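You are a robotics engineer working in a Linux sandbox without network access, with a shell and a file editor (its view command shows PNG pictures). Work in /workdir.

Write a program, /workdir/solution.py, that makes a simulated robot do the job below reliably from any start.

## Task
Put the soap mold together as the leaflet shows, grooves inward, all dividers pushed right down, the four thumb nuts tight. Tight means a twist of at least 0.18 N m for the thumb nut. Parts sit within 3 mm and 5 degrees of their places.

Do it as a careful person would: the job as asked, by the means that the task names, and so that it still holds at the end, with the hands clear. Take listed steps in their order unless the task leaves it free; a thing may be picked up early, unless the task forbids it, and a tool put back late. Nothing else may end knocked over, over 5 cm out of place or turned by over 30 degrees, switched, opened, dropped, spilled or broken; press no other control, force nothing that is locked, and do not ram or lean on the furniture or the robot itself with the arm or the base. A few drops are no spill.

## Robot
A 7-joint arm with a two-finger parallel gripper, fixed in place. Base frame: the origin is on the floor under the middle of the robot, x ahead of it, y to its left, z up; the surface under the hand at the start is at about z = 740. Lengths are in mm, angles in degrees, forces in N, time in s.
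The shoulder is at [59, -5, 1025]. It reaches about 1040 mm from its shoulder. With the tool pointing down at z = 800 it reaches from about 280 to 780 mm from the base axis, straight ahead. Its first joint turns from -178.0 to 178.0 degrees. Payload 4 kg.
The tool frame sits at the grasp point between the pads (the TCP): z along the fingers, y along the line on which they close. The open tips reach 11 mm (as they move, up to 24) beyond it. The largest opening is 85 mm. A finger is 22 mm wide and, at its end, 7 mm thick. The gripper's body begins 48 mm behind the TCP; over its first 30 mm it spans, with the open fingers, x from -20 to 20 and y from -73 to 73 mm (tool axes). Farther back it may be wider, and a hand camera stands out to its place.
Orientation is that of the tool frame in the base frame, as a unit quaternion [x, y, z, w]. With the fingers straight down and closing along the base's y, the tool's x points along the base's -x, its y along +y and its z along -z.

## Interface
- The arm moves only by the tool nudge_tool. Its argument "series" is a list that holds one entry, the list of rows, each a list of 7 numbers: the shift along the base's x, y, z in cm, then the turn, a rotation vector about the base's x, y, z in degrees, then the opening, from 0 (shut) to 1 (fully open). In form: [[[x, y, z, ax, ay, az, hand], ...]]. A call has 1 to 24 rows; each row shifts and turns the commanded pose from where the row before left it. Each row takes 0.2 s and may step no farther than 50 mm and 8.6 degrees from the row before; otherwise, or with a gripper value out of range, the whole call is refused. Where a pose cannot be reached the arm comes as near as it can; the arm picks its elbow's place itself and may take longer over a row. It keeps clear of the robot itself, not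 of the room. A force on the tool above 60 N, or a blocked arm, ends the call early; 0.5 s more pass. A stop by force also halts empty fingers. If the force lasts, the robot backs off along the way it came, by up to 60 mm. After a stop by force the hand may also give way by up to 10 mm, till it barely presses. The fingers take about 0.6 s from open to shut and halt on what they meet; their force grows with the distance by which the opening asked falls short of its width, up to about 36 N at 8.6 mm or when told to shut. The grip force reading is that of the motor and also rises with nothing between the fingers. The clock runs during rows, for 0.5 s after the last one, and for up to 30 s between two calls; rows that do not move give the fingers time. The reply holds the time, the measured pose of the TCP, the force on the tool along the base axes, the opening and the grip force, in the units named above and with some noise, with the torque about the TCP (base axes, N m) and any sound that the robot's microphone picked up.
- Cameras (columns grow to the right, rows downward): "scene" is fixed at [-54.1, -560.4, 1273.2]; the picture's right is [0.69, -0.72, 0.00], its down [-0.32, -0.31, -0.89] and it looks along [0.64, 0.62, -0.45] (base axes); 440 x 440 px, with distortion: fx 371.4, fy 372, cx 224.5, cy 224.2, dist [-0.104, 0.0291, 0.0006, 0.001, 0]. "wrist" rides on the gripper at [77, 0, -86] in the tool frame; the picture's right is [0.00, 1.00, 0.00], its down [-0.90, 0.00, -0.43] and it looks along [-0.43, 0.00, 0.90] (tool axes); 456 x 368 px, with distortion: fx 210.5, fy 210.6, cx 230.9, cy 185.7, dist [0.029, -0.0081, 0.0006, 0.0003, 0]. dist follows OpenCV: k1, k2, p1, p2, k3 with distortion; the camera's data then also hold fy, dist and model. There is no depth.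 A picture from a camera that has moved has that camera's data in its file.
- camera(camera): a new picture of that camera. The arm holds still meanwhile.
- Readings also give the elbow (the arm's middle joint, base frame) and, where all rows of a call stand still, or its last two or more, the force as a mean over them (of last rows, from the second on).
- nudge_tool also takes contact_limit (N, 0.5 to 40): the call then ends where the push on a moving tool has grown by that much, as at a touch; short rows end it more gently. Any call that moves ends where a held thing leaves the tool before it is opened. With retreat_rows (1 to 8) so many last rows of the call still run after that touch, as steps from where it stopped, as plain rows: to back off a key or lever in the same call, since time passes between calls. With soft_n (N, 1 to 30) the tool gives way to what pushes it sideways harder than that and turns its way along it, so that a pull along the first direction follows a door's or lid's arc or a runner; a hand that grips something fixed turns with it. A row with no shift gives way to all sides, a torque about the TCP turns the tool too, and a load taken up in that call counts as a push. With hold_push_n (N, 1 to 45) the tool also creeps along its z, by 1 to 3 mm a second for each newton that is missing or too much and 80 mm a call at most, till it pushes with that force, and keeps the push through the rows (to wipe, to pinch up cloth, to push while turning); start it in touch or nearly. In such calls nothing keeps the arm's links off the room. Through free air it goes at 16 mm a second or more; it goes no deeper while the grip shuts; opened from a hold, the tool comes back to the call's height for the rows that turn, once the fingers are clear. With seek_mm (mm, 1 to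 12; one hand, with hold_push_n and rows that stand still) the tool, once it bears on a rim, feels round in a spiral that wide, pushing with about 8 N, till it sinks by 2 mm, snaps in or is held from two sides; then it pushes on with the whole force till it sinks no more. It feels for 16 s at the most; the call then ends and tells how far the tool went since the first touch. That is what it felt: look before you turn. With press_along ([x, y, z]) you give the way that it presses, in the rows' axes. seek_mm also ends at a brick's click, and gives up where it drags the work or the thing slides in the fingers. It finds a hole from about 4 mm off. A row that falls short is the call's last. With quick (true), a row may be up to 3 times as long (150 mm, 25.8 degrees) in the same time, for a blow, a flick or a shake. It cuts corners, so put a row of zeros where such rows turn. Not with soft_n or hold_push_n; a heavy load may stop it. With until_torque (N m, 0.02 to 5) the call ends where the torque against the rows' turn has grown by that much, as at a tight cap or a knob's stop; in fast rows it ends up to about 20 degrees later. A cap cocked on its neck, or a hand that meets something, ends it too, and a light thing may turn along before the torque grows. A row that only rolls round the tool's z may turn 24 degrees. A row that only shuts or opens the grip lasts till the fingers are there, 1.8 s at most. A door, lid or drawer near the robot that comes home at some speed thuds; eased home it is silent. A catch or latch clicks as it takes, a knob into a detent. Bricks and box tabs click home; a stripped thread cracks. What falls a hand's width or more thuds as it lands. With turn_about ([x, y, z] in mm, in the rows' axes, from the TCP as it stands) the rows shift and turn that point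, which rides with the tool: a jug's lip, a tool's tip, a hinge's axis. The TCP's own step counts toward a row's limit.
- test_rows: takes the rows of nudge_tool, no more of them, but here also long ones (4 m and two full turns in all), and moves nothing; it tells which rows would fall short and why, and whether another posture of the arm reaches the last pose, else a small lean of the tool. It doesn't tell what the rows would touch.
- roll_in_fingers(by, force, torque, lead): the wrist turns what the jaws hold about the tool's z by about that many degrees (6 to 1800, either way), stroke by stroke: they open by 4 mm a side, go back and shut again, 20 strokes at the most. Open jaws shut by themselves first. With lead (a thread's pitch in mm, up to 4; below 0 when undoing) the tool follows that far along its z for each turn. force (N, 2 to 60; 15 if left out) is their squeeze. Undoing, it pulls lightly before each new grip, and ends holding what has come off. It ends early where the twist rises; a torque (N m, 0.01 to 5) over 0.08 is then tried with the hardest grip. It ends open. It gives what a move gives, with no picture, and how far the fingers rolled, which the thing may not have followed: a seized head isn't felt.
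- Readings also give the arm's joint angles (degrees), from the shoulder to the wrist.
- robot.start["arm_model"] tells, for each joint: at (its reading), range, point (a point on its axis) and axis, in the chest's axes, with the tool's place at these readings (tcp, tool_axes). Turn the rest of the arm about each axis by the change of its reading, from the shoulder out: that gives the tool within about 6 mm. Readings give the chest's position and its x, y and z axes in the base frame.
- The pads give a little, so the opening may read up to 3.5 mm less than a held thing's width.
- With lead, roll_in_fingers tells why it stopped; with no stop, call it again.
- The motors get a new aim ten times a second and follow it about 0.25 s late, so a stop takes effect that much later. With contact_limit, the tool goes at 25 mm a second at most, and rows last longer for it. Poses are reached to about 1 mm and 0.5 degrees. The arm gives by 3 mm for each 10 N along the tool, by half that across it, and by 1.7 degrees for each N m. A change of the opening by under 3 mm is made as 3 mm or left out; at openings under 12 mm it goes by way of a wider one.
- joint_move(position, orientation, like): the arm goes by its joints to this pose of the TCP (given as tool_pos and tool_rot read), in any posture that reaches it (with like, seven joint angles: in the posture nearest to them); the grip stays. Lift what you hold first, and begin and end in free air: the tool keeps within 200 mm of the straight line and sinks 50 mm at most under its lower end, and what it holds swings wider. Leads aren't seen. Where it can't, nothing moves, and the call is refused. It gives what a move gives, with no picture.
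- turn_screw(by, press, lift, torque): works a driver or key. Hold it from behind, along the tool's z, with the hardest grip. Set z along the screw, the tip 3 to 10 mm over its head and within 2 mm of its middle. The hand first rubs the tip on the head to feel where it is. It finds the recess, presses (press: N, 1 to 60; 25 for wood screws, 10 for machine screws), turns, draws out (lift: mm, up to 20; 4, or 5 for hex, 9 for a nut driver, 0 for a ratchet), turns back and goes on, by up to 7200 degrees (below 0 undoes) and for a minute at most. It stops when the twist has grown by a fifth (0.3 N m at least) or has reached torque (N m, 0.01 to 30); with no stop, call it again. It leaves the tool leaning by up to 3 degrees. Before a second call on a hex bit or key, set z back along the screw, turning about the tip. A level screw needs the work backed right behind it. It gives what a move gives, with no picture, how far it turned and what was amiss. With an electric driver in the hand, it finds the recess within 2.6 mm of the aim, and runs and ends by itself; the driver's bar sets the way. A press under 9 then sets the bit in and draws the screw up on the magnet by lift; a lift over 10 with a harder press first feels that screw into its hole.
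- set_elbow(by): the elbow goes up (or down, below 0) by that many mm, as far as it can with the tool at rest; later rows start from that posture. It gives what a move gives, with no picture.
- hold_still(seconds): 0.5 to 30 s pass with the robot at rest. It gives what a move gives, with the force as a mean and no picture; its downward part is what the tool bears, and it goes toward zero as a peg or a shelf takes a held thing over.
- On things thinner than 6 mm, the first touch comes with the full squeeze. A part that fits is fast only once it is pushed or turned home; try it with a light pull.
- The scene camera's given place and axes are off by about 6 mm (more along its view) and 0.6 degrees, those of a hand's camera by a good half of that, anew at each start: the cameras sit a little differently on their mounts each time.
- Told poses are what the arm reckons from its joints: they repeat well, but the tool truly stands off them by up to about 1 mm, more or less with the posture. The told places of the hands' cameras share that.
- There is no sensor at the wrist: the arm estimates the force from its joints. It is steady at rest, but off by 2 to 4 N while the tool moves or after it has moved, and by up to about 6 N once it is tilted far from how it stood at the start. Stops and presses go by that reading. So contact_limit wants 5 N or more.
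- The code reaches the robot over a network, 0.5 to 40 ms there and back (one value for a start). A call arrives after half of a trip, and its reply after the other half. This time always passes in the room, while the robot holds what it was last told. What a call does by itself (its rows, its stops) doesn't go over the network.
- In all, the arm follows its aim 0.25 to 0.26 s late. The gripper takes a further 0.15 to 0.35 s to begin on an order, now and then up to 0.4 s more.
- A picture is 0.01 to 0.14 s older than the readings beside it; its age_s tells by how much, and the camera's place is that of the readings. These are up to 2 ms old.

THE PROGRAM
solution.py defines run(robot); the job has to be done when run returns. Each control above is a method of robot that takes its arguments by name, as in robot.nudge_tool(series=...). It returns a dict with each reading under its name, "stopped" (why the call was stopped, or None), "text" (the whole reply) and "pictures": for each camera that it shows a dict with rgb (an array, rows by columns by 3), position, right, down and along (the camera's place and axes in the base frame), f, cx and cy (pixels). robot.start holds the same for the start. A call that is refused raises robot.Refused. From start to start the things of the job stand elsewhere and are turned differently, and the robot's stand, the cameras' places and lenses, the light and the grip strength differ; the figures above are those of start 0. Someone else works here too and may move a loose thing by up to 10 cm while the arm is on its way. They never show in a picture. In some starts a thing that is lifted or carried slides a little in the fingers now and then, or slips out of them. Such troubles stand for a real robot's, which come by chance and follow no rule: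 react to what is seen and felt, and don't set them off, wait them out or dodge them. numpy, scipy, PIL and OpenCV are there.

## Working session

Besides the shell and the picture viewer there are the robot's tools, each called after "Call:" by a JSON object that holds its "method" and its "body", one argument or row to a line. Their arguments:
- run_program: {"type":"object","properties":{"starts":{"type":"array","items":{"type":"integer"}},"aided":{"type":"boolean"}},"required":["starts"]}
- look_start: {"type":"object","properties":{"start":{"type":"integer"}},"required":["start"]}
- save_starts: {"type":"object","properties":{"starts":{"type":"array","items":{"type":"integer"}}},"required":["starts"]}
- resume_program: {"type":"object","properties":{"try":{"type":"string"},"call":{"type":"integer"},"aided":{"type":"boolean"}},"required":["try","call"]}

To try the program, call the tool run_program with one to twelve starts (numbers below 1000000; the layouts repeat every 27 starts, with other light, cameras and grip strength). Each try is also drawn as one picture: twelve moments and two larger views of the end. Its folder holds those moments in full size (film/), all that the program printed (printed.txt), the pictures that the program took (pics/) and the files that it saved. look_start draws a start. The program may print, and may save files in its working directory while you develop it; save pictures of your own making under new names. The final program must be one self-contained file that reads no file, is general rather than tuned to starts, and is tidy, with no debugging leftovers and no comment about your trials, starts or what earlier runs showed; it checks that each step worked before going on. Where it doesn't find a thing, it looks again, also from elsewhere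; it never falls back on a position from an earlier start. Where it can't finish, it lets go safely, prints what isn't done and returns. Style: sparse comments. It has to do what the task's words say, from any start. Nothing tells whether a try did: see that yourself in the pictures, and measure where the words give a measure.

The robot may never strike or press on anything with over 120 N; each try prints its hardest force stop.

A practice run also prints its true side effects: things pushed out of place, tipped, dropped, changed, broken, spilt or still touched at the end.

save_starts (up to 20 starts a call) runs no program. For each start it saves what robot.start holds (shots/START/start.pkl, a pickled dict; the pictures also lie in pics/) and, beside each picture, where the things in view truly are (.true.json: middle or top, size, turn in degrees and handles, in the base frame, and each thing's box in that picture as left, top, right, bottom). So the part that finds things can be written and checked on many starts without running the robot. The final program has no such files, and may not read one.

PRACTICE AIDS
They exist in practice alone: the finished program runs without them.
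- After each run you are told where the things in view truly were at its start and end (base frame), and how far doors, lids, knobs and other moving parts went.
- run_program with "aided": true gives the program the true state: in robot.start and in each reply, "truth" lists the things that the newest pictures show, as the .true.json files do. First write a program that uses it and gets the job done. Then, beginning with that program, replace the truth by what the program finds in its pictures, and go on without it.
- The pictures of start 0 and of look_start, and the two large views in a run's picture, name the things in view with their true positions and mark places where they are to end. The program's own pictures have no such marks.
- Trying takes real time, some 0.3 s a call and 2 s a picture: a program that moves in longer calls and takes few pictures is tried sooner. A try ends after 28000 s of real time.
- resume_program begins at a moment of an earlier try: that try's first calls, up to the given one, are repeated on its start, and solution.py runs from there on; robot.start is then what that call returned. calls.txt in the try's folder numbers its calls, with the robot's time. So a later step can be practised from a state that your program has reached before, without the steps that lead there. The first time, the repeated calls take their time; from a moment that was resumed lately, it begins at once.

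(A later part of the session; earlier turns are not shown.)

```bash
cd /workdir; sed -n 620,1193p src/50_job.py
```

```text
    def ready(self, part, views, near=None, keep_clear=()):
        """Brings a part that cannot be taken as it lies one step nearer to standing freely."""
        shape, place = part.shape, None
        if shape is NUT:
            G = self.plan_nut_grasp(part)
        elif shape is BATTEN:
            G = self.plan_grasp(part, aslant_grasps())[0] or self.plan_grasp(part, top_grasps(shape))[0]
        else:
            G = None if fallen(part) else self.plan_grasp(part, top_grasps(shape, SKEWS), self.rack_places(shape))[0]
            G = G or self.plan_grasp(part, face_grasps(part), self.rack_places(shape))[0]
        if not G and fallen(part) and shape is not BATTEN:
            places = (list(islice(self.perches(part), 3)) if self.seats[0].part else
                      [T @ laid_flat(part) for T in self.free_places(shape, middle(part), self.obstacles(part))[:60:4]])
            G, place = self.plan_grasp(part, edge_grasps(part), places) if places else (None, None)
        log('  READY', describe(part), G and (untwist(G.hand), G.opening, G.cost), place is not None)  #DBG
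        if not G:
            way = self.way_apart(part)
            return self.push(part) if way is None else self.drag_mold(way)
        self.pick(part, views, G)
        if place is None:
            self.put_back(near, keep_clear)
        else:
            self.lay_down(place)

    def pull_needed(self):
        """How far the mold has to come toward the robot for the hand to stand upright over every stud."""
        for pull in range(0, 250, 2):
            studs = apply(self.base.T, [(x, y - pull, STUD_TOP + 40) for x, y in STUDS])
            if (all(norm(wrist_of(aim(p))) < (724 if pull == 0 else 719) for p in studs)
                    and apply(inv(self.board), studs)[:, 1].max() < (145 if pull == 0 else 130)):
                return pull
        raise Trouble('the mold stands out of reach')

    def bring_near(self):
        pull = self.pull_needed()
        if pull:
            self.drag_mold(-Y * pull)

    def drag_mold(self, way):
        """Clears nuts out of the way and drags the mold by its near side; the way is given in the mold's frame."""
        swept = Part(BASE, self.base.T @ pose(way))
        log('DRAG', way)  #DBG
        for _ in range(8):
            nuts = [p for p in self.loose if p.shape is NUT and gap(middle(p), swept) < NUT_R + 14]
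            if not nuts:
                break
            self.ready(*self.inspect(nuts[0]), None, [swept])
        self.check_mold()
        moved = self.tug(self.mold_hand(), SIDE.width + 18, self.base.T[:3, :3] @ (way + 5 * unit(way)))
        self.shift_mold(shifted(self.base.T, moved))
        self.check_mold()

    def tug(self, T, opening, way):
        """Grips a placed part at T, shifts it level and lets go; gives how far the hand went."""
        arm = self.arm
        arm.asked = opening
        self.go(shifted(T, Z * 40))
        if arm.move(T, step=12, contact_limit=12):
            raise Trouble('the fingers met something in the mold')
        arm.grip(0)
        start = arm.T
        arm.slide(way, step=6)
        rep(arm, '  pulled', arm.aimed)  #DBG
        moved = (arm.T - start)[:3, 3] * [1, 1, 0]
        arm.move(arm.T)
        arm.grip(opening)
        arm.slide(Z * 50, step=20)
        return moved

    # ------------------------------------------------------------ seating

    def aim_of(self, seat, like):
        """The seat's pose, taken from the parts that it engages, and turned the way of `like`."""
        T = self.base.T @ seat.T
        holders = {END: (SIDE, [(s * END_X, 5, 0) for s in (-1, 1)]),
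                   LONG: (END, [(s * LONG_Y, 1.5, 0) for s in (-1, 1)]),
                   CROSS: (LONG, [(s * CROSS_X, 0, 0) for s in (-1, 0, 1)])}
        if seat.shape in holders:
            shape, marks = holders[seat.shape]
            a, b = (min(apply(p.T, np.add(marks, Z * 0.8 * WALL_H)), key=lambda w: norm(w - T[:3, 3]))
                    for p in self.placed if p.shape is shape)
            skew = wrap(2 * (heading(b - a) - yaw_of(T))) / 2
            T = flat(*(a + b)[:2] / 2, T[2, 3], yaw_of(T) + skew * (0.3 if seat.shape is CROSS else 1))
        if seat.shape is SIDE:
            T = T @ flat(0, -0.3, 0)
        if seat.shape is NUT:
            return flat(*T[:3, 3], heading(T[:3, 3] - SHOULDER))
        return T if T[:3, 0] @ like[:3, 0] > 0 else T @ HALF_TURN

    def rest_of(self, seat, goal):
        return shifted(goal, (self.base.T @ seat.T)[:3, :3] @ seat.rest)

    def hover(self, seat, like):
        """Brings the held part over its rest and checks that the mold is there; gives the seat's pose."""
        for least in (0.52, 0.4, 0.4, 0.3):
            goal = self.aim_of(seat, like)
            if not reachable(shifted(goal, Z * (seat.rims[0] + 5)) @ inv(self.grip), 732):
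                raise Trouble('the mold has been moved out of reach')
            T = shifted(self.rest_of(seat, goal), Z * headroom(seat.shape)) @ inv(self.grip)
            self.go(raised(T, 0), max(TRAVEL_Z, T[2, 3]))
            view = self.look_with_part()
            log('   true', truth_of(TRUE_NAME[seat.shape], self.held.T[:3, 3]), 'mine', middle(self.held))  #DBG
            if self.mold_stayed(view, least):
                return goal
            self.check_mold()
        raise Trouble('the mold keeps moving')

    def look_with_part(self):
        """Takes a picture, and corrects the grip if it shows a side or batten clearly elsewhere in the fingers."""
        view = self.look()
        if self.held.shape not in (SIDE, BATTEN):
            return view
        pinch, tries, view.carried = self.pinch(), [], []
        for angle, along in product((0, -6, 6, -12, 12), (0, -8, 8, -16, 16)):
            tries.append(Part(self.held.shape, self.held.T @ pose(pinch, turn(Y * angle)) @ pose(along * X - pinch)))
            fit([view], tries[-1:], (6, 0.3, 3, 0.3, 4, 0.3), (), (7, 4, 2.5, 1.5), FIXED)
            if tries[0].support > 0.65:
                break
        best = max(tries, key=lambda p: p.support * min(1, p.seen / (tries[0].seen + 1)))
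        off, view.carried = untwist(inv(self.held.T) @ best.T), [best]
        log('   in hand %.2f %.2f' % (tries[0].support, best.support), off)  #DBG
        if best.support > 0.7 and (abs(off[0]) > 2.5 or abs(off[4]) > 5):
            self.grip = self.grip @ twist(off * (1, 0, 1, 0, 1, 0))
            log('   MISGRIP')  #DBG
        return view

    def pinch(self):
        """The middle of the pads' hold, in the held part's frame."""
        shape, hand = self.held.shape, inv(self.grip)
        z = shape.height - min(16, shape.height / 2)
        return hand[:3, 3] + hand[:3, 2] * (z - hand[2, 3]) / hand[2, 2]

    def pivot(self, angle):
        """Takes into account that the held part has turned between the pads."""
        self.grip = self.grip @ pose(self.pinch(), turn(Y * angle)) @ pose(-self.pinch())

    def settle(self, rest):
        """Presses the held part level on a rest, which tells how it sits in the fingers; mends a slid grip."""
        arm, shape = self.arm, self.held.shape
        for _ in range(3):
            T = rest @ inv(self.grip)
            arm.move(shifted(T, Z * min(arm.aimed[2, 3] - T[2, 3], headroom(shape) - 5)))
            touched = arm.move(shifted(T, -Z * 15), step=5, contact_limit=10)
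            self.check_held()
            if not touched:
                return False
            arm.slide(-Z * 6, step=3)
            x = untwist(inv(arm.T @ self.grip) @ rest)
            self.pivot(x[4])
            self.grip = self.grip @ flat(0, 0, rest[2, 3] - (arm.T @ self.grip)[2, 3])
            slid = (inv(self.grip) - inv(self.full_grip))[2, 3]
            log('   settle', x, 'slid %.1f' % slid, 'F', arm.force)  #DBG
            arm.move(shifted(arm.T, -Z * 0.5))
            if -3.5 < slid < min(10, shape.height / 3):
                arm.slide(Z * 5)
                return True
            arm.grip(max(shape.width + 6, 12.5))
            arm.slide(-Z * (slid - 1), step=5, contact_limit=8)
            arm.grip(0)
            self.grip = self.grip @ flat(0, 0, rest[2, 3] - (arm.T @ self.grip)[2, 3])
            log('   REGRIP', arm.opening)  #DBG
            self.check_held()
            arm.slide(Z * 5)
        return False

    def straighten(self):
        """Levels the held part lengthwise on the near side's top."""
        rest = self.handiest([self.base.T @ flat(0, -STUD_Y, BASE_H + WALL_H, yaw) for yaw in (0, 180)])
        self.go(shifted(rest, Z * headroom(self.held.shape)) @ inv(self.grip))
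        return self.settle(rest)

    def lags(self, tip):
        """How much higher than commanded the held part's two tips are."""
        tips = apply(self.grip, [(tip, 0, 0), (-tip, 0, 0)])
        return (apply(self.arm.T, tips) - apply(self.arm.aimed, tips))[:, 2]

    def height_over(self, goal):
        return (self.arm.T @ self.grip)[2, 3] - goal[2, 3]

    def feel_in(self, seat, goal, first, shove=0.0):
        """Feels one tip after the other past each rim and pushes the part home; tells whether it went.

        Once the first tip is in its groove it is drawn against the bottom, by shove more than should be needed.
        """
        arm, tip = self.arm, seat.tip
        along, across, heights = 0.0, np.zeros(2), np.full(2, seat.rims[0] + 4.0)

        def hand(dx=0.0, dy=0.0):
            sway = across + dy
            slope = np.degrees(np.array([0, heights[1] - heights[0], sway[0] - sway[1]]) / (2 * tip))
            return goal @ pose((along + dx, sway.mean(), heights.mean()), turn(slope)) @ inv(self.grip)

        def passes(i, rim, path):
            swing = [(0, 0)] * 3 + (GROOVE_SWING if seat.lead else HOLE_SWING) + [(0, 0)] * 2
            descent = np.r_[2, 2, np.linspace(-1.2, -3.3, len(swing) - 2)]
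            for moves in (zip(descent, swing), [(-min(6.0, rim - 1), (0, 0))]):
                for height, (dx, dy) in moves:
                    heights[i] = rim + height
                    path.append(hand(dx, dy if seat.lead else dy * np.eye(2)[i]))
                arm.follow(path)
                path, lag = [], self.lags(tip)[i]
                log('    feel', rim, i, height, np.array([along, across[i]]), 'lag', self.lags(tip), 'F', arm.force)  #DBG
                if lag > 1.6:
                    lever_arm, yielded = (1 - 2 * i) * tip - self.pinch()[0], max(0.0, -height - lag - 0.6)
                    self.pivot(-np.degrees(0.7 * yielded * lever_arm / max(abs(lever_arm), tip) ** 2))
                    return False
            return True

        def sinks(rim, rock):
            if rock:
                heights[:] = self.height_over(goal) - 2.5
                arm.follow([hand(0, rock * np.sin(a) * np.array([1, -1])) for a in np.arange(17) * np.pi / 4])
            for depth in (9, 12):
                heights[:] = max(rim - depth, 1)
                arm.follow([hand()])
            log('    step %.1f' % heights[0], 'rock', rock, 'lag', self.lags(tip), 'F', arm.force)  #DBG
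            return self.lags(tip).max() < 2.6

        arm.move(shifted(arm.aimed, Z * max(0.0, hand()[2, 3] - arm.aimed[2, 3])), hand(), step=15)
        for rim in seat.rims:
            heights[:] = rim + 2.5
            if arm.move(hand(), step=5, contact_limit=10):
                return False
            for i in (first, 1 - first):
                away = 2 * i - 1
                centre = (along + away * (0.5 * seat.lead if i == first else 1.5 * seat.lead + shove), across[i])
                for back, aside in GROOVE_FEELERS if seat.lead else HOLE_FEELERS[:None if rim == seat.rims[0] else 13]:
                    heights[i] = rim + 2
                    lifted = hand()
                    along, across[i] = centre[0] + back * away, centre[1] + aside
                    if passes(i, rim, [lifted]):
                        break
                else:
                    return False
            along -= (seat.lead + shove / 2) * away
            if not any(sinks(rim, rock) for rock in ((0, 3.5) if rim > seat.rims[-1] else (0,))):
                return False
        centre = (along, across.copy())
        for back, aside in WIGGLES if seat.shape is CROSS else WIGGLES[:4]:
            heights[:] = self.height_over(goal) + 2 * bool(back or aside)
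            along, across = centre[0] + back, centre[1] + aside
            arm.follow([hand()] * 2)
            heights[:] = -4
            arm.move(hand(), step=3, contact_limit=11)
            log('    sink', (back, aside), 'level %.1f' % self.height_over(goal), 'lag', self.lags(tip), 'F', arm.force)  #DBG
            if self.height_over(goal) < 3:
                arm.move(shifted(arm.T, -Z * 10), step=3)
                log('    press', 'level %.1f' % self.height_over(goal), 'lag', self.lags(tip), 'F', arm.force)  #DBG
                if self.height_over(goal) < 1.5:
                    return True
        return False

    def feel_on(self, seat, goal):
        """Feels the held nut over the stud's tip and down to the thread; tells whether it went."""
        arm, rim = self.arm, seat.rims[0]

        def hand(offset, height):
            return goal @ flat(*offset, height) @ inv(self.grip)

        last = (0, 0)
        arm.move(shifted(arm.aimed, Z * (rim + 4 - self.height_over(goal))), hand(last, rim + 4), step=15)
        for offset in HOLE_FEELERS:
            arm.follow([hand(last, rim + 2)] + [hand(offset, rim + z) for z in (2, 2, -1, -4)])
            last = offset
            log('    feel nut', np.array(offset), 'level %.1f' % self.height_over(goal), 'F', arm.force)  #DBG
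            if self.height_over(goal) < rim - 2.2:
                arm.move(hand(offset, THREAD_H - 3), step=2)
                log('    thread', 'level %.1f' % self.height_over(goal), 'F', arm.force)  #DBG
                if self.height_over(goal) < THREAD_H + 2:
                    return True
        return False

    def shake_down(self, goal):
        """Nudges a part that hangs on the studs to and fro between open fingers; tells whether it slid down."""
        arm = self.arm
        arm.move(arm.T)
        for along in (1.2, -2.4, 1.2, 0):
            arm.grip(self.span + 4)
            sweep = np.linspace(3, 6.5, 21) * np.sin(np.arange(21) * np.pi / 4)
            arm.follow([shifted(arm.aimed, goal[:3, 1] * aside) for aside in sweep])
            if self.held.shape is BATTEN:
                return True
            arm.grip(0)
            log('   SHAKE', arm.opening)  #DBG
            if arm.opening < self.span - 5:
                return True
            arm.slide(goal[:3, 0] * along)
        return False

    def withdraw(self, seat, goal):
        """Lifts the held part straight out of its seat; tells whether it came away without the mold."""
        arm, low, rise = self.arm, self.arm.T, seat.rims[0] + 25 - self.height_over(goal)
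        for sway in (0, 1.5, 3):
            steps = np.linspace(0, rise, int(abs(rise) / (3 if sway else 8)) + 2)
            arm.follow([shifted(low, Z * z + goal[:3, 1] * sway * np.sin(z / 2)) for z in steps])
            if seat.shape is NUT or seat.lead and rise < 33 or self.mold_lies(self.look_with_part()):
                return True
            log('   HOOKED')  #DBG
            arm.move(shifted(low, -Z * 2), step=5)
        return False

    def insert(self, seat, like):
        """Brings the held part into its seat, a nut only on to its thread; gives the seat's pose.

        A part that has stuck on its way down is left there, to be pressed home. A batten in a leaning
        hand gets one try only, as it turns between the pads.
        """
        for attempt in range(4):
            level = attempt > 0 and seat.shape in (END, CROSS) and self.straighten()
            goal = self.hover(seat, like)
            first = int(self.attempt + attempt + ((goal @ inv(self.grip))[:3, 0] @ goal[:3, 0] < 0)) % 2
            shove = attempt * (seat.shape in (END, LONG))
            felt = level or self.settle(self.rest_of(seat, goal))
            if felt and (self.feel_on(seat, goal) if seat.shape is NUT else self.feel_in(seat, goal, first, shove)):
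                return goal
            log('   FAILED', truth_of(TRUE_NAME[seat.shape], self.held.T[:3, 3]), 'mine', middle(self.held))  #DBG
            self.check_held()
            height = self.height_over(goal) if felt else np.inf
            if len(seat.rims) > 1 and height < seat.rims[1] + 4 and self.shake_down(goal):
                return goal
            if seat.lead and height < 8 or not self.withdraw(seat, goal):
                return goal
            self.check_mold()
            if seat.shape is BATTEN and tilt_of(inv(self.grip)) < 165:
                break
        raise Trouble(f'the {seat.shape.name} does not go in')

    def press(self, top, clear):
        """Presses on a point with the shut fingertips; gives how much higher than it they were stopped."""
        arm, T = self.arm, aim(top + Z * (tip_length(0) - 0.5), heading(top))
        arm.asked = 0.0
        self.go(raised(shifted(T, Z * clear), 0), 890)
        arm.move(shifted(T, -Z * 6), step=5, contact_limit=10)
        arm.slide(-Z * 8, step=3)
        excess = arm.T[2, 3] - T[2, 3]
        arm.slide(Z * 35)
        log('  PRESS', top, '%.2f' % excess)  #DBG
        return excess

    def press_down(self, seat, height=0.0):
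        """Presses home a placed part that may stand this high over its seat; gives how high it still stands."""
        shape = seat.shape
        return max((self.press(apply(self.base.T @ seat.T, (x * shape.length, 0, shape.height)), 30 + height)
                    for x in ((0,) if shape is NUT else (-0.3, 0.3))), key=abs)

    def verify(self, newest, felt_height):
        """Presses down whatever seems high; the newest part counts as loose again if it stays so or faces out."""
        views, part, fault = self.check_mold(), newest.part, None
        doubt = felt_height > 1.5 or self.excess(newest) > 2 or part.support < 0.5
        for seat in self.seats:
            if seat.part and seat.shape is not NUT and (doubt if seat is newest else self.excess(seat) > 3.5):
                if not -6 < self.press_down(seat, felt_height) < SEATED and seat is newest:
                    fault = 'is not in its seat'
        if (not fault and part.shape.notches and facing(part, views, self.scene) < 0
                and facing(part, views + self.mold_views(110, 985), self.scene) < -0.06):
            part.T, fault = part.T @ HALF_TURN, 'has its grooves outward'
        if fault:
            self.loose.append(part)
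            newest.part = None
            raise Trouble(f'the {part.shape.name} {fault}')

    def measure_grid(self):
        """The middle cross divider, measured with all dividers as one, and the shift that centres it on the base."""
        views, walls = self.check_mold(), [p for p in self.placed if p.shape in (SIDE, END)]
        grid = merged([Part(s.shape, self.base.T @ s.T) for kind in (CROSS, LONG) for s in self.seats if s.shape is kind])
        fit(views, [grid], (2, 2, 0.2, 0.05, 0.05, 0.5), [self.base] + walls + self.loose, (3, 2, 1.5, 1.5))
        bases = [Part(BASE, self.base.T @ flat(x, y, 0)) for x, y in product((-1, 1), range(-2, 3))]
        for base in bases:
            fit(views, [base], (1, 1, 0.1, 0, 0, 0.3), [grid] + walls + self.loose, (1.5, 1.5, 1.5), FIXED)
        base = max(bases, key=lambda p: p.support)
        log('  GRID', (grid.T - base.T)[:2, 3], '%.2f %.2f' % (grid.support, base.support), 'true', true_grid())  #DBG
        return Part(CROSS, flat(*grid.T[:3, 3], yaw_of(grid.T))), (base.T - grid.T)[:3, 3] * [1, 1, 0]

    def centre_grid(self):
        """Shifts the dividers toward the middle of the play that their grooves and the studs leave them."""
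        for tugs in range(3):
            cross, way = self.measure_grid()
            if norm(way) < 1.5 or tugs == 2:
                return
            self.tug(hand_around(cross), CROSS.width + 14, unit(way) * min(norm(way), 2.5))

    # ------------------------------------------------------------ nuts

    def nut_hand(self, seat, height, roll=0.0):
        """The hand around a nut that is this high over its seat, with the fingertips clear of the batten."""
        p = np.r_[seat.part.T[:2, 3], (self.base.T @ seat.T)[2, 3] + height + 6 + tip_length(NUT.width) - 1]
        return aim(p, heading(p - SHOULDER) + roll)

    def cinch(self, seat, height):
        """Turns a nut on with the hardest grip; tells whether it became so tight that the pads slipped.

        The fingers part as they climb a corner of the nut, which takes about twice the twist asked for.
        """
        arm, openings, slipped = self.arm, [], 0
        arm.move(self.nut_hand(seat, height, 75))
        arm.grip(0)
        if arm.opening < NUT.width - 6:
            seat.part = None
            raise Dropped('a nut is not on its stud')
        while len(openings) < 30 and slipped < 7 and not arm.spin(-5):
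            openings.append(arm.opening)
            slipped += bool(slipped or arm.opening > min(openings) + 1.15)
        log('  cinch', slipped, openings, 'yaw', self.look() and truth_of('thumb nut', seat.part.T[:3, 3]))  #DBG
        arm.grip(NUT.width + 10)
        return slipped == 7

    def screw(self, seat, height, loose=True):
        """Runs the nut between the fingers down from this height; tells whether it came tight at the bottom."""
        arm, tight = self.arm, False
        for _ in range(8):
            if loose:
                rolled, stop = arm.roll(720, TORQUE)
                height -= rolled / 360
                loose = not stop and height > 0.05
                arm.slide(Z * (self.nut_hand(seat, max(0.0, height)) - arm.aimed)[2, 3])
            else:
                tight = self.cinch(seat, max(0.0, height))
                if tight or height < -2:
                    break
                height, loose = height - 0.4, True
        log('  screwed', height, tight)  #DBG
        arm.move(raised(arm.aimed, arm.aimed[2, 3] + 40), step=20)
        return tight and height < SEATED

    def tighten(self, seat):
        """Feels whether a nut is on its stud, right down and tight, and makes it so."""
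        arm = self.arm
        for attempt in range(4):
            height = max(0.0, self.press_down(seat))
            arm.asked = NUT.width + 14
            T = self.nut_hand(seat, height)
            self.go(shifted(T, Z * 25), 890)
            if arm.move(T, step=8, contact_limit=10):
                raise Trouble('the fingers met something beside a nut')
            if attempt > 1 and height > SEATED:
                height -= arm.roll(-432, 2 * TORQUE)[0] / 360
            if self.screw(seat, height, attempt > 1):
                return
        raise Trouble('a nut does not come tight')

    # ------------------------------------------------------------ steps

    def next_loose(self, seat):
        """The part to take for this seat: first what lies on the mold, then what has fallen and can be raised."""
        goal = self.base.T @ seat.T

        def rank(part):
            clear = (np.abs(apply(inv(self.base.T), core(part))[:, :2]) > (160, 115)).any(1).all()
            flipped = part.shape is END and part.T[:3, 0] @ goal[:3, 0] < 0
            distance = norm((part.T - goal)[:3, 3]) + 5 * self.whim()
            return clear, fallen(part) != bool(self.seats[0].part), flipped, distance

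        for looks in range(4):
            parts = [p for p in self.loose if p.shape is seat.shape]
            if parts and self.board is not None and (looks or self.missing(seat.shape) <= 0):
                return min(parts, key=rank)
            if looks < 3:
                self.survey()
        raise Trouble(f'no {seat.shape.name} is in sight')

    def fetch(self, seat):
        """Picks up a part for this seat; gives the pose in which it is to go there."""
        part, goal = self.next_loose(seat), self.base.T @ seat.T
        for _ in range(6):
            part, views = self.inspect(part)
            if part.shape is NUT:
                G, way = self.plan_nut_grasp(part), goal
            else:
                G, way = self.plan_grasp(part, top_grasps(part.shape),
                                         [goal] if part.shape in (SIDE, END) else [goal, goal @ HALF_TURN])
            if not G:
                self.ready(part, views, goal[:3, 3])
                part = part if self.seats[0].part else self.next_loose(seat)
                continue
            log('  plan', untwist(G.hand @ inv(aim((0, 0, 0)))), G.opening)  #DBG
            self.pick(part, views, G)
            if part.shape is not NUT or unrest(self.grip, 0) < 2.5:
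                return way
            self.put_back()
        raise Trouble(f'the {seat.shape.name} cannot be taken')

    def fill(self, seat):
        if self.seats[0].part:
            self.bring_near()
        goal = self.insert(seat, self.fetch(seat))
        height = max(0.0, self.height_over(goal))
        if seat.shape is NUT:
            seat.part, self.held = self.held, None
            seat.part.T = goal
            keep_job(self, 'nut')  #DBG
            if not self.screw(seat, THREAD_H):
                self.check_mold()
                self.tighten(seat)
        else:
            seat.part = self.release()
            seat.part.T = goal
        self.verify(seat, height)
        if seat.shape is CROSS and all(s.part for s in self.seats if s.shape is CROSS):
            self.centre_grid()

    def free_hand(self):
        """Lays down what is held and lifts the hand clear."""
        arm = self.arm
        if self.held:
            self.put_back()
        arm.grip(max(arm.asked, arm.opening + 10))
        arm.move(raised(arm.aimed, TRAVEL_Z), step=20)

    def recover(self, trouble):
        """Frees the hand and looks for what has fallen; fallen parts that keep failing are looked for anew."""
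        lost, self.held = (self.held, None) if isinstance(trouble, Dropped) else (None, self.held)
        last = lost and self.arm.T @ self.grip
        self.free_hand()
        self.check_mold()
        if lost:
            self.find_dropped(lost.shape, last)
        elif self.attempt in (3, 5, 7):
            self.loose = [p for p in self.loose if not fallen(p)]

    def assemble(self):
        """Fills the seats in their order and then goes over the nuts once more."""
        troubles, trouble = Counter(), None
        while self.untested:
            seat = next((s for s in self.seats if not s.part), self.untested[0])
            log('=== seat', self.seats.index(seat), seat.shape.name, 'call', self.arm.robot.calls, self.arm.reading['joint angles'])  #DBG
            keep_job(self, '%d_%d' % (self.seats.index(seat), self.arm.robot.calls))  #DBG
            self.attempt = troubles[seat]
            try:
                if trouble:
                    self.recover(trouble)
                    trouble = None
                if seat.part:
                    self.bring_near()
                    self.tighten(seat)
                    self.check_mold()
                    self.untested.remove(seat)
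                else:
                    self.fill(seat)
            except (Trouble, ValueError) as error:
                log('RETRY', error, '' if isinstance(error, Trouble) else traceback.format_exc())  #DBG
                trouble, troubles[seat] = error, self.attempt + 1
                if self.attempt > 8:
                    raise
                print(f'Trying again ({seat.shape.name}): {error}.')

    def give_up(self):
        """Lets go: on a free place if it can, else on whatever is underneath."""
        try:
            self.free_hand()
        except Trouble:
            if self.held:
                self.arm.slide(Z * (TABLE_Z - self.arm.aimed[2, 3]), step=5, contact_limit=7)
            self.held = None
            self.free_hand()

    def undone(self):
        empty = Counter(s.shape.name for s in self.seats if not s.part)
        steps = [f'{count} x {name} to put in' for name, count in empty.items()]
        return steps + [f'{len(self.untested)} x nut to make tight']


def run(robot):
    robot = Spy(robot)  #DBG
    job = Job(robot)
    try:
        job.find_base()
        job.survey()
        job.assemble()
        print('The mold is assembled and its four nuts are tight.')
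    except Exception as error:
        log('TROUBLE', traceback.format_exc())  #DBG
        print(f'Stopped: {error}. Not done: {", ".join(job.undone())}.')
        with suppress(Exception):
            job.give_up()
```

```bash
cd /workdir; sed -n 1,69p src/00_head.py; grep -n 'CROSS = \|LONG = \|END = \|SIDE = ' -A3 src/10_shapes.py; grep -n 'def true_grid' -A14 dev/*.py | head -30; cat /tmp/off.py
```

```text
"""Assembles the soap mold: sides, ends, long dividers, cross dividers, battens, thumb nuts.

Parts are found with the wrist camera by fitting their edge models. Lengths are in mm, angles in
degrees, poses are 4 x 4 matrices in the base frame.
"""
from collections import Counter, namedtuple
from contextlib import suppress
from copy import copy
from itertools import islice, product

import cv2
import numpy as np
from numpy.linalg import inv
from scipy.ndimage import gaussian_filter1d
from scipy.optimize import linprog
from scipy.spatial.transform import Rotation

X, Y, Z = np.eye(3)


def turn(vector):
    return Rotation.from_rotvec(np.asarray(vector, float), degrees=True).as_matrix()


def rotvec(R):
    return Rotation.from_matrix(R[:3, :3]).as_rotvec(degrees=True)


def pose(p=(0, 0, 0), R=np.eye(3)):
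    T = np.eye(4)
    T[:3, :3], T[:3, 3] = R, p
    return T


def flat(x, y, z, yaw=0.0):
    return pose((x, y, z), turn(Z * yaw))


def apply(T, points):
    return np.asarray(points, float) @ T[:3, :3].T + T[:3, 3]


def shifted(T, by):
    return pose(T[:3, 3] + by, T[:3, :3])


def heading(v):
    return float(np.degrees(np.arctan2(v[1], v[0])))


def yaw_of(T):
    return heading(T[:3, 0])


def tilt_of(T):
    return float(np.degrees(np.arccos(np.clip(T[2, 2], -1, 1))))


def wrap(angle):
    return (angle + 180) % 360 - 180


def norm(v):
    return float(np.linalg.norm(v))


def unit(v):
    return v / np.maximum(np.linalg.norm(v, axis=-1, keepdims=True), 1e-9)

143:SIDE = grooved_board('side', 300.0, 20.0, END_X, 11.2, 5.0, (-STUD_X, STUD_X))
144:END = grooved_board('end', 173.0, 10.0, LONG_Y, 5.0, 3.5)
145:LONG = divider('long divider', 226.0, (-CROSS_X, 0, CROSS_X), True)
146:CROSS = divider('cross divider', 162.0, (-LONG_Y, LONG_Y), False)
147-BATTEN = batten_shape()
148-NUT = nut_shape()
149-
dev/dbg.py:66:def true_grid():
dev/dbg.py-67-    tr=SPY[0].truth or [];b=[t for t in tr if t['name']=='mold base']
dev/dbg.py-68-    out=[]
dev/dbg.py-69-    for n in ('mold end','long divider','cross divider'):
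dev/dbg.py-70-        P=[t['centre'] for t in tr if t['name']==n]
dev/dbg.py-71-        if P and b: out.append('%s z%s'%(np.round(np.mean(P,0)[:2]-b[0]['centre'][:2],1),max(p[2] for p in P)))
dev/dbg.py-72-    return ' '.join(out)
import numpy as np
# end positions as told by run 044: base (x,y,yaw), then sides, ends, longs, battens, crosses, nuts
R={59:[(598,95,-90),(505,95),(690,94),(597,209),(596,-21),(624,94),(568,94),(597,225),(598,-33),(596,94),(597,150),(596,38),(506,225),(690,224),(505,-33),(689,-34)],
60:[(588,192,-90),(495,191),(681,192),(586,307),(587,76),(614,191),(558,191),(587,322),(587,64),(586,191),(586,247),(586,135),(495,321),(680,64),(679,322),(496,63)],
61:[(583,199,-90),(490,200),(676,200),(581,315),(582,85),(609,201),(553,201),(583,328),(583,71),(581,201),(581,257),(581,145),(491,328),(675,328),(675,70),(491,70)],
62:[(626,96,-90),(533,96),(719,96),(625,211),(625,-20),(653,96),(597,96),(625,226),(626,-33),(625,96),(625,152),(625,41),(534,225),(718,225),(534,-33),(718,-33)],
63:[(549,97,-90),(456,97),(642,98),(547,213),(548,-17),(575,98),(519,97),(548,227),(549,-33),(547,98),(547,154),(547,42),(456,226),(458,-32),(640,227),(642,-31)],
64:[(617,113,-92),(524,117),(709,112),(620,230),(613,-1),(644,114),(588,115),(620,241),(613,-15),(616,114),(618,171),(614,59),(529,245),(713,240),(705,-18),(522,-13)],
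65:[(627,102,-88),(534,100),(720,106),(623,218),(630,-12),(654,103),(598,102),(622,231),(631,-28),(626,103),(624,158),(628,46),(531,228),(715,234),(539,-30),(723,-24)],
66:[(556,186,-90),(463,186),(649,185),(556,300),(555,70),(583,185),(527,185),(556,316),(556,58),(555,185),(555,241),(555,129),(465,316),(649,315),(648,57),(464,58)],
67:[(602,57,-90),(509,56),(694,58),(600,172),(604,-58),(630,57),(574,57),(602,187),(603,-73),(602,57),(601,113),(603,2),(509,185),(693,186),(694,-72),(510,-73)],
68:[(599,46,-91),(692,44),(506,47),(600,160),(596,-70),(625,45),(570,46),(600,176),(597,-82),(598,46),(598,101),(597,-10),(509,177),(693,174),(505,-81),(689,-84)],
69:[(643,52,-90),(550,53),(736,52),(642,168),(642,-62),(670,53),(614,52),(643,180),(642,-78),(642,52),(642,108),(642,-4),(551,-77),(551,181),(735,180),(735,-78)],
70:[(625,97,-89),(532,96),(718,97),(623,212),(625,-18),(652,97),(596,97),(623,226),(626,-32),(624,97),(623,152),(624,41),(716,227),(532,225),(534,-33),(718,-31)]}
N=[(0,92),(0,-92),(115,0),(-115,0),(0,28),(0,-28),(129,0),(-129,0),(0,0),(56,0),(-56,0)]
S=np.array([(a*129,b*92) for a in(1,-1) for b in(1,-1)],float)
for k,v in R.items():
    P=np.array(v[1:],float);n=P[-4:];c=(n.sum(0)+v[0][:2])/5
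    def loc(p,a): a=np.radians(a);return (p-c)@np.array([[np.cos(a),-np.sin(a)],[np.sin(a),np.cos(a)]])
    a=min(np.arange(v[0][2]-1,v[0][2]+1,.02),key=lambda a:sum(np.linalg.norm(S-q,axis=1).min()**2 for q in loc(n,a)))
    d=[np.linalg.norm(np.vstack([N,S])-q,axis=1).min() for q in loc(P,a)]
    print(k,'yaw %.1f'%a,'max %.1f'%max(d),np.round(d,1))
```

```bash
cd /workdir; cat src/40_arm.py; ls runs/044_start61 runs/045_start61 | head -40
```

```text
# ---------------------------------------------------------------- arm

DOWN = np.diag([1.0, -1.0, -1.0])
SHOULDER = np.array([60.0, 0.0, 1025.0])
UPPER_ARM, FOREARM, WRIST_TO_TCP = 420.8, 314.3, 309.5
FULL_OPENING, WRIST_BEND = 85.0, 112.0
ROW_UNITS = np.array([10, 10, 10, 1, 1, 1])
OUT_OF_REACH, LEANT = 'out of reach', 'leant on'


class Trouble(Exception):
    """A step did not work."""


class Dropped(Trouble):
    """A part has left the fingers."""


def aim(p, side=0.0, lean=0.0):
    """A hand pose pointing down with its camera toward heading `side`, leaning toward the camera."""
    return pose(p, turn(Z * side) @ turn(-Y * lean) @ DOWN)


def wrist_of(T):
    return T[:3, 3] - WRIST_TO_TCP * T[:3, 2] - SHOULDER


def lean_and_roll(T):
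    """The hand's lean as a rotation vector, and its roll measured from the arm's own heading."""
    axis = np.cross(-Z, T[:3, 2])
    lean = unit(axis) * np.degrees(np.arctan2(norm(axis), -T[2, 2]))
    return lean, wrap(heading(turn(-lean) @ T[:3, 0]) - heading(wrist_of(T)))


def elbow_angles(w):
    """The upper arm's angle from upright and the elbow's bend for this place of the wrist."""
    d = min(norm(w), UPPER_ARM + FOREARM - 1)
    bend = 180 - np.degrees(np.arccos((UPPER_ARM ** 2 + FOREARM ** 2 - d * d) / (2 * UPPER_ARM * FOREARM)))
    lift = np.degrees(np.arccos((UPPER_ARM ** 2 + d * d - FOREARM ** 2) / (2 * UPPER_ARM * d)))
    return 90 - np.degrees(np.arcsin(w[2] / norm(w))) - lift, bend


def reachable(T, stretch=726.0):
    w = wrist_of(T)
    if not (248 < norm(w) < stretch and norm(w[:2]) > 150):
        return False
    slope = np.radians(sum(elbow_angles(w)))
    forearm = np.r_[np.sin(slope) * unit(w[:2]), np.cos(slope)]
    return forearm @ T[:3, 2] > np.cos(np.radians(WRIST_BEND)) and abs(lean_and_roll(T)[1]) < 160 - 50 * abs(T[2, 1])


def elbow_up(T):
    """Joint angles near those that reach T with the elbow on top."""
    w = wrist_of(T)
    (upper, bend), (lean, roll) = elbow_angles(w), lean_and_roll(T)
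    return [float(a) for a in (heading(w), upper, 0, bend, 0, 180 - upper - bend - norm(lean), roll)]


def difference(A, B):
    return np.r_[B[:3, 3] - A[:3, 3], rotvec(B[:3, :3] @ A[:3, :3].T)]


def between(A, B, step, angle=8.0):
    """Poses from A to B, easing in and out; the wrist never rolls through its stop."""
    (lean_a, roll_a), (lean_b, roll_b) = lean_and_roll(A), lean_and_roll(B)
    side_a, side_b = roll_a + heading(wrist_of(A)), roll_b + heading(wrist_of(B))
    size = max(norm(B[:3, 3] - A[:3, 3]) / step, (norm(lean_b - lean_a) + abs(side_b - side_a)) / angle)
    count = max(1, int(np.ceil(size)))
    paces = np.r_[0.5, np.ones(count - 1), 0.5] if count > 1 else np.ones(1)
    return [pose(A[:3, 3] + s * (B[:3, 3] - A[:3, 3]),
                 turn(lean_a + s * (lean_b - lean_a)) @ turn(Z * (side_a + s * (side_b - side_a))) @ DOWN)
            for s in np.cumsum(paces) / paces.sum()]


class Arm:
    def __init__(self, robot):
        self.robot, self.reading = robot, robot.start
        self.asked, self.datum = FULL_OPENING, 0.0
        self.aimed = self.T
        picture = robot.start['pictures']['wrist']
        u, _, vt = np.linalg.svd(np.array([picture[k] for k in ('right', 'down', 'along')], float).T)
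        self.mount = inv(self.T) @ pose(picture['position'], u @ vt)

    @property
    def T(self):
        return pose(self.reading['tool_pos'] - Z * self.datum, Rotation.from_quat(self.reading['tool_rot']).as_matrix())

    @property
    def opening(self):
        return self.reading['grip_width']

    force = property(lambda self: np.array(self.reading['contact_force']))  #DBG
    def call(self, control, **arguments):
        try:
            self.reading = control(**arguments)
        except self.robot.Refused as refusal:
            raise Trouble(f'a move was refused ({refusal})') from refusal

    def zero(self, excess):
        """Takes into account that the heights read so far were this much too great."""
        self.datum, self.aimed = self.datum + excess, shifted(self.aimed, -Z * excess)

    def look(self):
        return View(self.robot.camera(camera='wrist')['pictures']['wrist'], self.T, self.opening, self.mount)

    def follow(self, path, **options):
        """Runs through these poses, one a row; tells why the arm was stopped, if it was."""
        for i in range(0, len(path), 24):
            rows, end = [], self.aimed
            for T in path[i:i + 24]:
                row = np.round(difference(end, T) / ROW_UNITS, 2)
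                end = pose(end[:3, 3] + 10 * row[:3], turn(row[3:]) @ end[:3, :3])
                rows.append([float(v) for v in (*row, self.asked / FULL_OPENING)])
            self.call(self.robot.nudge_tool, series=[rows], **options)
            remarks = (remark for remark in (LEANT, OUT_OF_REACH) if remark in self.reading['text'])
            stop = self.reading['stopped'] or next(remarks, None)
            self.aimed = self.T if stop else end
            if stop:
                if 'left the tool' in stop:
                    raise Dropped('a part slipped out of the fingers')
                return stop
        return None

    def move(self, *goals, step=45.0, **options):
        path = [self.aimed]
        for goal in goals:
            path += between(path[-1], goal, step)
        return self.follow(path[1:], **options)

    def slide(self, by, step=45.0, **options):
        return self.move(shifted(self.aimed, by), step=step, **options)

    def grip(self, opening):
        self.asked = float(np.clip(opening, 0, FULL_OPENING))
        self.follow([self.aimed])

    def spin(self, by):
        """Turns the hand on the spot, to the left as seen from above."""
        start = self.aimed
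        return self.follow([start @ flat(0, 0, 0, -a) for a in np.linspace(0, by, int(abs(by) / 8) + 2)[1:]])

    def roll(self, by, torque):
        """Screws what is between the fingers and unwinds the wrist; gives the angle rolled and why it stopped."""
        self.call(self.robot.roll_in_fingers, by=by, force=15, torque=torque, lead=float(np.sign(by)))
        self.aimed, self.asked = self.T, self.opening
        rolled, stop, wrist = (self.reading[key] for key in ('fingers rolled', 'stopped', 'joint angles'))
        log('  roll', by, rolled, stop, self.T[:3, 3], lean_and_roll(self.T)[1], wrist)  #DBG
        self.spin(np.clip(wrist[6], -100, 100) - wrist[6])
        return rolled, stop

    def unfold(self, T):
        """Goes to T by the joints, into the posture with the elbow on top."""
        self.call(self.robot.joint_move, position=[float(v) for v in T[:3, 3] + Z * self.datum], like=elbow_up(T),
                  orientation=[float(v) for v in Rotation.from_matrix(T[:3, :3]).as_quat()])
        self.aimed = self.T if self.reading['stopped'] else T

runs/044_start61:
calls.txt
film
film.png
pics
printed.txt
solution.py

runs/045_start61:
calls.txt
film
film.png
job_0_32.pkl
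job_1_74.pkl
job_2_176.pkl
job_3_211.pkl
job_4_246.pkl
job_5_289.pkl
job_6_325.pkl
job_7_360.pkl
job_8_395.pkl
job_9_434.pkl
log.txt
pics
printed.txt
solution.py
v001.pkl
v002.pkl
v003.pkl
v004.pkl
v005.pkl
v006.pkl
v007.pkl
v008.pkl
v009.pkl
v010.pkl
v011.pkl
v012.pkl
v013.pkl
v014.pkl
```

```bash
cd /workdir; sed -n 1,40p src/10_shapes.py | grep -n 'WALL_H\|BASE_H'; grep -n 'def divider' -A12 src/10_shapes.py; for s in 61 560 552 580; do echo == $s; grep -E '=== seat [6-9]|press|PRESS|high|GRID|FAILED' runs/045_start$s/log.txt | tail -22 | cut -c1-200; done
```

```text
6:BASE_H, WALL_H, BATTEN_H, NUT_H, RAIL_H = 18.0, 45.0, 10.0, 15.0, 14.0
12:LINER_SPOTS = np.array([(x, y, BASE_H) for x in (-102, -34, 34, 102) for y in (-75, 0, 75)])
81:def divider(name, length, slots, upward, slot=4.6, width=4.0):
82-    s, y, half = Shape(name, length, width, WALL_H), width / 2, WALL_H / 2
83-    cut, whole = (WALL_H, 0.0) if upward else (0.0, WALL_H)
84-    s.loop(rectangle(length, width), whole)
85-    s.box(-length / 2, length / 2, -y, y, min(whole, half), max(whole, half))
86-    for a, b in spans(length, slots, slot):
87-        corners = [(a, -y), (b, -y), (b, y), (a, y)]
88-        s.loop(corners, cut)
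89-        s.box(a, b, -y, y, 0, WALL_H)
90-        for c in corners:
91-            s.line((*c, cut), (*c, whole if abs(c[0]) == length / 2 else half))
92-    return s
93-
== 61
 354     press level -0.2 lag [ 9.65 10.36] F [-1.9 -1.5 15.5]
 363    high 1.5/0.79 0.5/0.95 0.5/0.91
 406     press level -0.2 lag [10.16  9.48] F [-2.2 -0.9 17.6]
 412    high 0.6/0.92 0.8/0.51 0.6/0.89 0.4/0.92
 456     press level -0.0 lag [10. 10.] F [-3.8 -0.7 16.8]
 465    high 0.5/0.93 0.2/0.44 1.0/0.90 0.3/0.85 2.5/0.75
 476   PRESS [615.66 262.24 812.05] -0.07
 483   PRESS [616.54 126.65 812.05] -0.17
 529     press level -0.1 lag [10. 10.] F [-3.5 -1.3 17.6]
 539    high 0.2/0.94 0.8/0.92 0.4/0.91 0.1/0.86 -0.4/0.82 -0.5/0.89
 539 === seat 6 cross divider call 325 [34.9, 25.4, 3.4, 114.8, 21.2, 17.2, -37.0]
 579     press level -0.2 lag [10.22  9.58] F [-2.5 -1.6 17.1]
 587    high 0.6/0.93 0.2/0.40 0.2/0.93 -0.3/0.86 0.0/0.83 -0.5/0.80 -0.3/0.96
 587 === seat 7 cross divider call 360 [34.6, 25.3, 2.9, 115.0, 22.2, 17.1, -37.8]
 628     press level -0.2 lag [10.07  9.74] F [-2.2 -2.8 16.5]
 636    high 0.1/0.92 0.1/0.45 0.3/0.90 0.0/0.80 -0.2/0.88 0.6/0.84 0.2/0.90 -0.0/0.98
 636 === seat 8 cross divider call 395 [16.8, 21.1, -2.0, 123.1, 24.7, 12.5, -33.5]
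 677     press level -0.3 lag [9.96 9.64] F [-3.4 -1.  16.9]
 684    high -0.0/0.91 1.0/0.45 -0.0/0.85 -0.0/0.88 -0.1/0.89 0.4/0.90 -0.1/0.86 -0.4/0.87 0.0/0.87
 689    high 0.1/0.90 1.0/0.44 -0.2/0.88 -0.1/0.91 -0.3/0.88 -0.0/0.88 -0.3/0.86 -0.6/0.91 -0.2/0.86
 689   GRID [-1.49 -0.02] 0.74 0.93 true [-1.  -1.5] z789.0 [-1.  -0.5] z789.0 [-1.3 -1. ] z790.0
 689 === seat 9 batten call 434 [12.7, 21.3, -7.3, 123.0, 32.7, 13.3, -41.3]
== 560
 370     press level -0.1 lag [ 9.73 10.08] F [-3.  -2.4 13.4]
 377    high -0.3/0.78 -0.5/0.95 -0.1/0.85
 418     press level -0.3 lag [10.29  9.55] F [-4.3 -3.1 16.9]
 425    high 0.5/0.74 -0.3/0.91 -0.2/0.90 0.6/0.61
 477     press level -0.1 lag [10. 10.] F [-3.9 -0.8 16.1]
 487    high 1.2/0.75 -0.3/0.88 0.1/0.92 -0.0/0.85 -0.9/0.84
 528     press level 0.1 lag [ 9.68 10.32] F [-4.  -3.3 17.6]
 537    high 0.9/0.70 -0.4/0.88 0.2/0.91 0.2/0.73 -1.0/0.85 1.5/0.84
 537 === seat 6 cross divider call 337 [9.1, 21.9, -2.8, 120.5, 16.3, 13.3, -21.5]
 576     press level -0.1 lag [10.23  9.57] F [-3.6 -0.2 16.3]
 583    high 1.1/0.71 -0.3/0.88 0.1/0.88 0.1/0.82 0.1/0.75 -0.8/0.82 -0.1/0.84
 583 === seat 7 cross divider call 372 [23.2, 25.1, -3.2, 114.8, 24.6, 17.4, -36.4]
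 622     press level -0.2 lag [10.23  9.58] F [-2.  -2.6 15.8]
 630    high 0.5/0.68 0.7/0.82 -0.2/0.89 -0.2/0.80 -0.2/0.87 -0.8/0.89 -0.2/0.86 -0.5/0.94
 630 === seat 8 cross divider call 407 [6.6, 22.0, -6.0, 120.5, 22.0, 13.9, -27.2]
 668     press level -0.2 lag [10.33  9.68] F [-3.1 -1.3 17.9]
 676    high -0.4/0.80 0.7/0.54 -0.3/0.82 0.3/0.83 0.0/0.89 0.5/0.90 -0.3/0.84 -0.5/0.86 -0.0/0.86
 681    high -0.2/0.82 1.1/0.49 -0.2/0.82 -0.1/0.82 -0.2/0.91 0.2/0.89 -0.4/0.90 -0.8/0.87 -0.1/0.86
 681   GRID [-1.25  1.09] 0.83 0.79 true [-1.   0.5] z789.0 [-1.  1.] z789.0 [-1.3  1. ] z790.0
 697    high 0.3/0.75 -0.1/0.90 -0.2/0.82 0.2/0.74 -0.6/0.89 -0.2/0.81 -0.2/0.86 -0.4/0.90 0.1/0.85
 697   GRID [0.01 1.12] 0.78 0.82 true [-1.   0.5] z789.0 [0.  1.5] z789.0 [-0.7  1.3] z789.0
 697 === seat 9 batten call 457 [6.7, 22.0, -5.6, 120.8, 21.2, 13.1, -26.0]
== 552
 235     press level -0.3 lag [ 9.66 10.35] F [-4.9 -1.1 18.1]
 243    high -0.9/0.90 -0.2/0.87 -0.0/0.86
 285     press level -0.4 lag [10.07  9.74] F [-7.4 -0.3 21.7]
 292    high 0.6/0.76 0.3/0.84 -0.0/0.88 -0.5/0.94
 335     press level -0.1 lag [ 9.84 10.16] F [-6.6 -1.7 18.7]
 345    high -0.2/0.90 0.1/0.85 0.1/0.93 -0.3/0.88 -0.8/0.83
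 386     press level -0.0 lag [10. 10.] F [-6.6  1.1 18. ]
 396    high -0.3/0.89 0.3/0.82 -0.0/0.90 -0.5/0.79 -0.8/0.84 -0.7/0.91
 396 === seat 6 cross divider call 256 [23.1, 23.5, -14.2, 119.0, 45.9, 20.1, -61.5]
 436     press level 0.2 lag [10.32  9.68] F [-3.7 -0.7 18.7]
 444    high -0.4/0.89 1.0/0.82 -0.1/0.84 -0.6/0.85 -0.9/0.74 -0.7/0.80 -0.4/0.79
 444 === seat 7 cross divider call 291 [22.4, 23.5, -15.7, 119.5, 48.2, 20.3, -64.0]
 486     press level 0.2 lag [10.39  9.42] F [-3.  -0.4 18.3]
 495    high -0.1/0.93 0.6/0.36 0.1/0.85 -1.0/0.79 0.2/0.80 -0.5/0.85 -0.4/0.86 -0.3/0.93
 495 === seat 8 cross divider call 326 [7.2, 18.5, -14.8, 127.6, 44.9, 13.9, -54.2]
 535     press level -0.2 lag [10.22  9.59] F [-4.   0.5 21.1]
 542    high 0.1/0.90 0.6/0.71 0.2/0.83 -0.9/0.75 -0.1/0.83 -0.3/0.88 -0.5/0.84 -0.3/0.89 -0.5/0.77
 546    high -0.4/0.90 -1.1/0.29 -0.2/0.80 -0.8/0.76 -0.3/0.84 -0.9/0.83 -0.5/0.83 -0.5/0.91 -0.4/0.83
 546   GRID [-1.51 -0.97] 0.82 0.81 true [-1.  -0.5] z789.0 [ 0. -1.] z789.0 [-0.7 -1. ] z789.0
 563    high 1.3/0.78 0.5/0.79 -0.3/0.85 -0.9/0.78 -0.0/0.85 -0.2/0.82 -0.7/0.91 -0.7/0.88 -0.6/0.88
 563   GRID [-0.   -0.34] 0.84 0.76 true [ 0.5 -0.5] z789.0 [1. 0.] z789.0 [ 0.7 -0.3] z790.0
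 563 === seat 9 batten call 376 [20.4, 23.9, -18.3, 119.3, 50.1, 21.2, -66.0]
== 580
 337     press level -0.1 lag [10.07  9.73] F [-4.3  3.6 17.7]
 344    high 0.5/0.88 -0.5/0.87 0.3/0.86 0.0/0.89
 385     press level -0.1 lag [ 9.84 10.16] F [-4.3 -0.1 18.4]
 394    high 0.8/0.74 -0.6/0.88 0.3/0.88 -0.2/0.85 -1.5/0.89
 436     press level -0.0 lag [ 9.67 10.33] F [-2.4 -0.6 19.1]
 446    high 0.9/0.76 -0.7/0.89 0.5/0.91 -0.1/0.82 -1.3/0.88 0.4/0.80
 446 === seat 6 cross divider call 286 [12.9, 22.2, -3.0, 121.5, 22.7, 12.9, -29.9]
 486     press level -0.4 lag [10.06  9.74] F [-2.7  1.4 15.1]
 494    high 1.8/0.73 -0.8/0.90 0.1/0.91 0.4/0.84 -1.7/0.87 1.0/0.85 -0.2/0.85
 494 === seat 7 cross divider call 321 [0.7, 23.7, -19.3, 121.2, 46.9, 16.6, -53.2]
 535     press level -0.1 lag [9.9 9.9] F [-3.5  1.5 15.9]
 543    high 1.9/0.68 -0.7/0.90 0.4/0.89 -0.1/0.81 -1.0/0.84 -0.3/0.89 -0.1/0.87 -0.0/0.92
 543 === seat 8 cross divider call 356 [-19.4, 22.8, -23.8, 123.8, 44.6, 13.6, -42.9]
 583     press level -0.2 lag [10.06  9.74] F [-2.6 -0.3 16.3]
 591    high 0.1/0.89 0.9/0.80 -0.2/0.89 -0.1/0.82 -0.9/0.82 -0.7/0.90 -0.6/0.79 -0.7/0.90 -0.6/0.88
 595    high -0.0/0.91 1.2/0.81 -0.2/0.87 -0.2/0.82 -0.8/0.85 -1.1/0.89 -0.5/0.79 -0.8/0.93 -0.5/0.83
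 595   GRID [-1.31 -2.39] 0.84 0.81 true [-1.5 -1.5] z789.0 [-1.  -2.5] z789.0 [-1. -3.] z789.0
 611    high 1.6/0.91 0.0/0.82 -0.3/0.84 -0.2/0.87 -0.5/0.86 0.3/0.89 -0.6/0.87 -0.5/0.83 -0.5/0.89
 611   GRID [-1.48  0.51] 0.82 0.80 true [-1.5 -1.5] z789.0 [-1. -1.] z789.0 [-1.3 -0.7] z790.0
 627    high 0.4/0.92 -0.2/0.84 0.4/0.88 0.1/0.85 -0.1/0.93 0.3/0.91 0.0/0.88 0.3/0.86 0.1/0.80
 627   GRID [-1.51 -0.17] 0.79 0.78 true [-1.5 -1.5] z789.0 [-2. -1.] z789.0 [-1.7 -1. ] z790.0
 627 === seat 9 batten call 417 [3.9, 22.9, -15.0, 121.9, 42.8, 14.7, -49.6]
```

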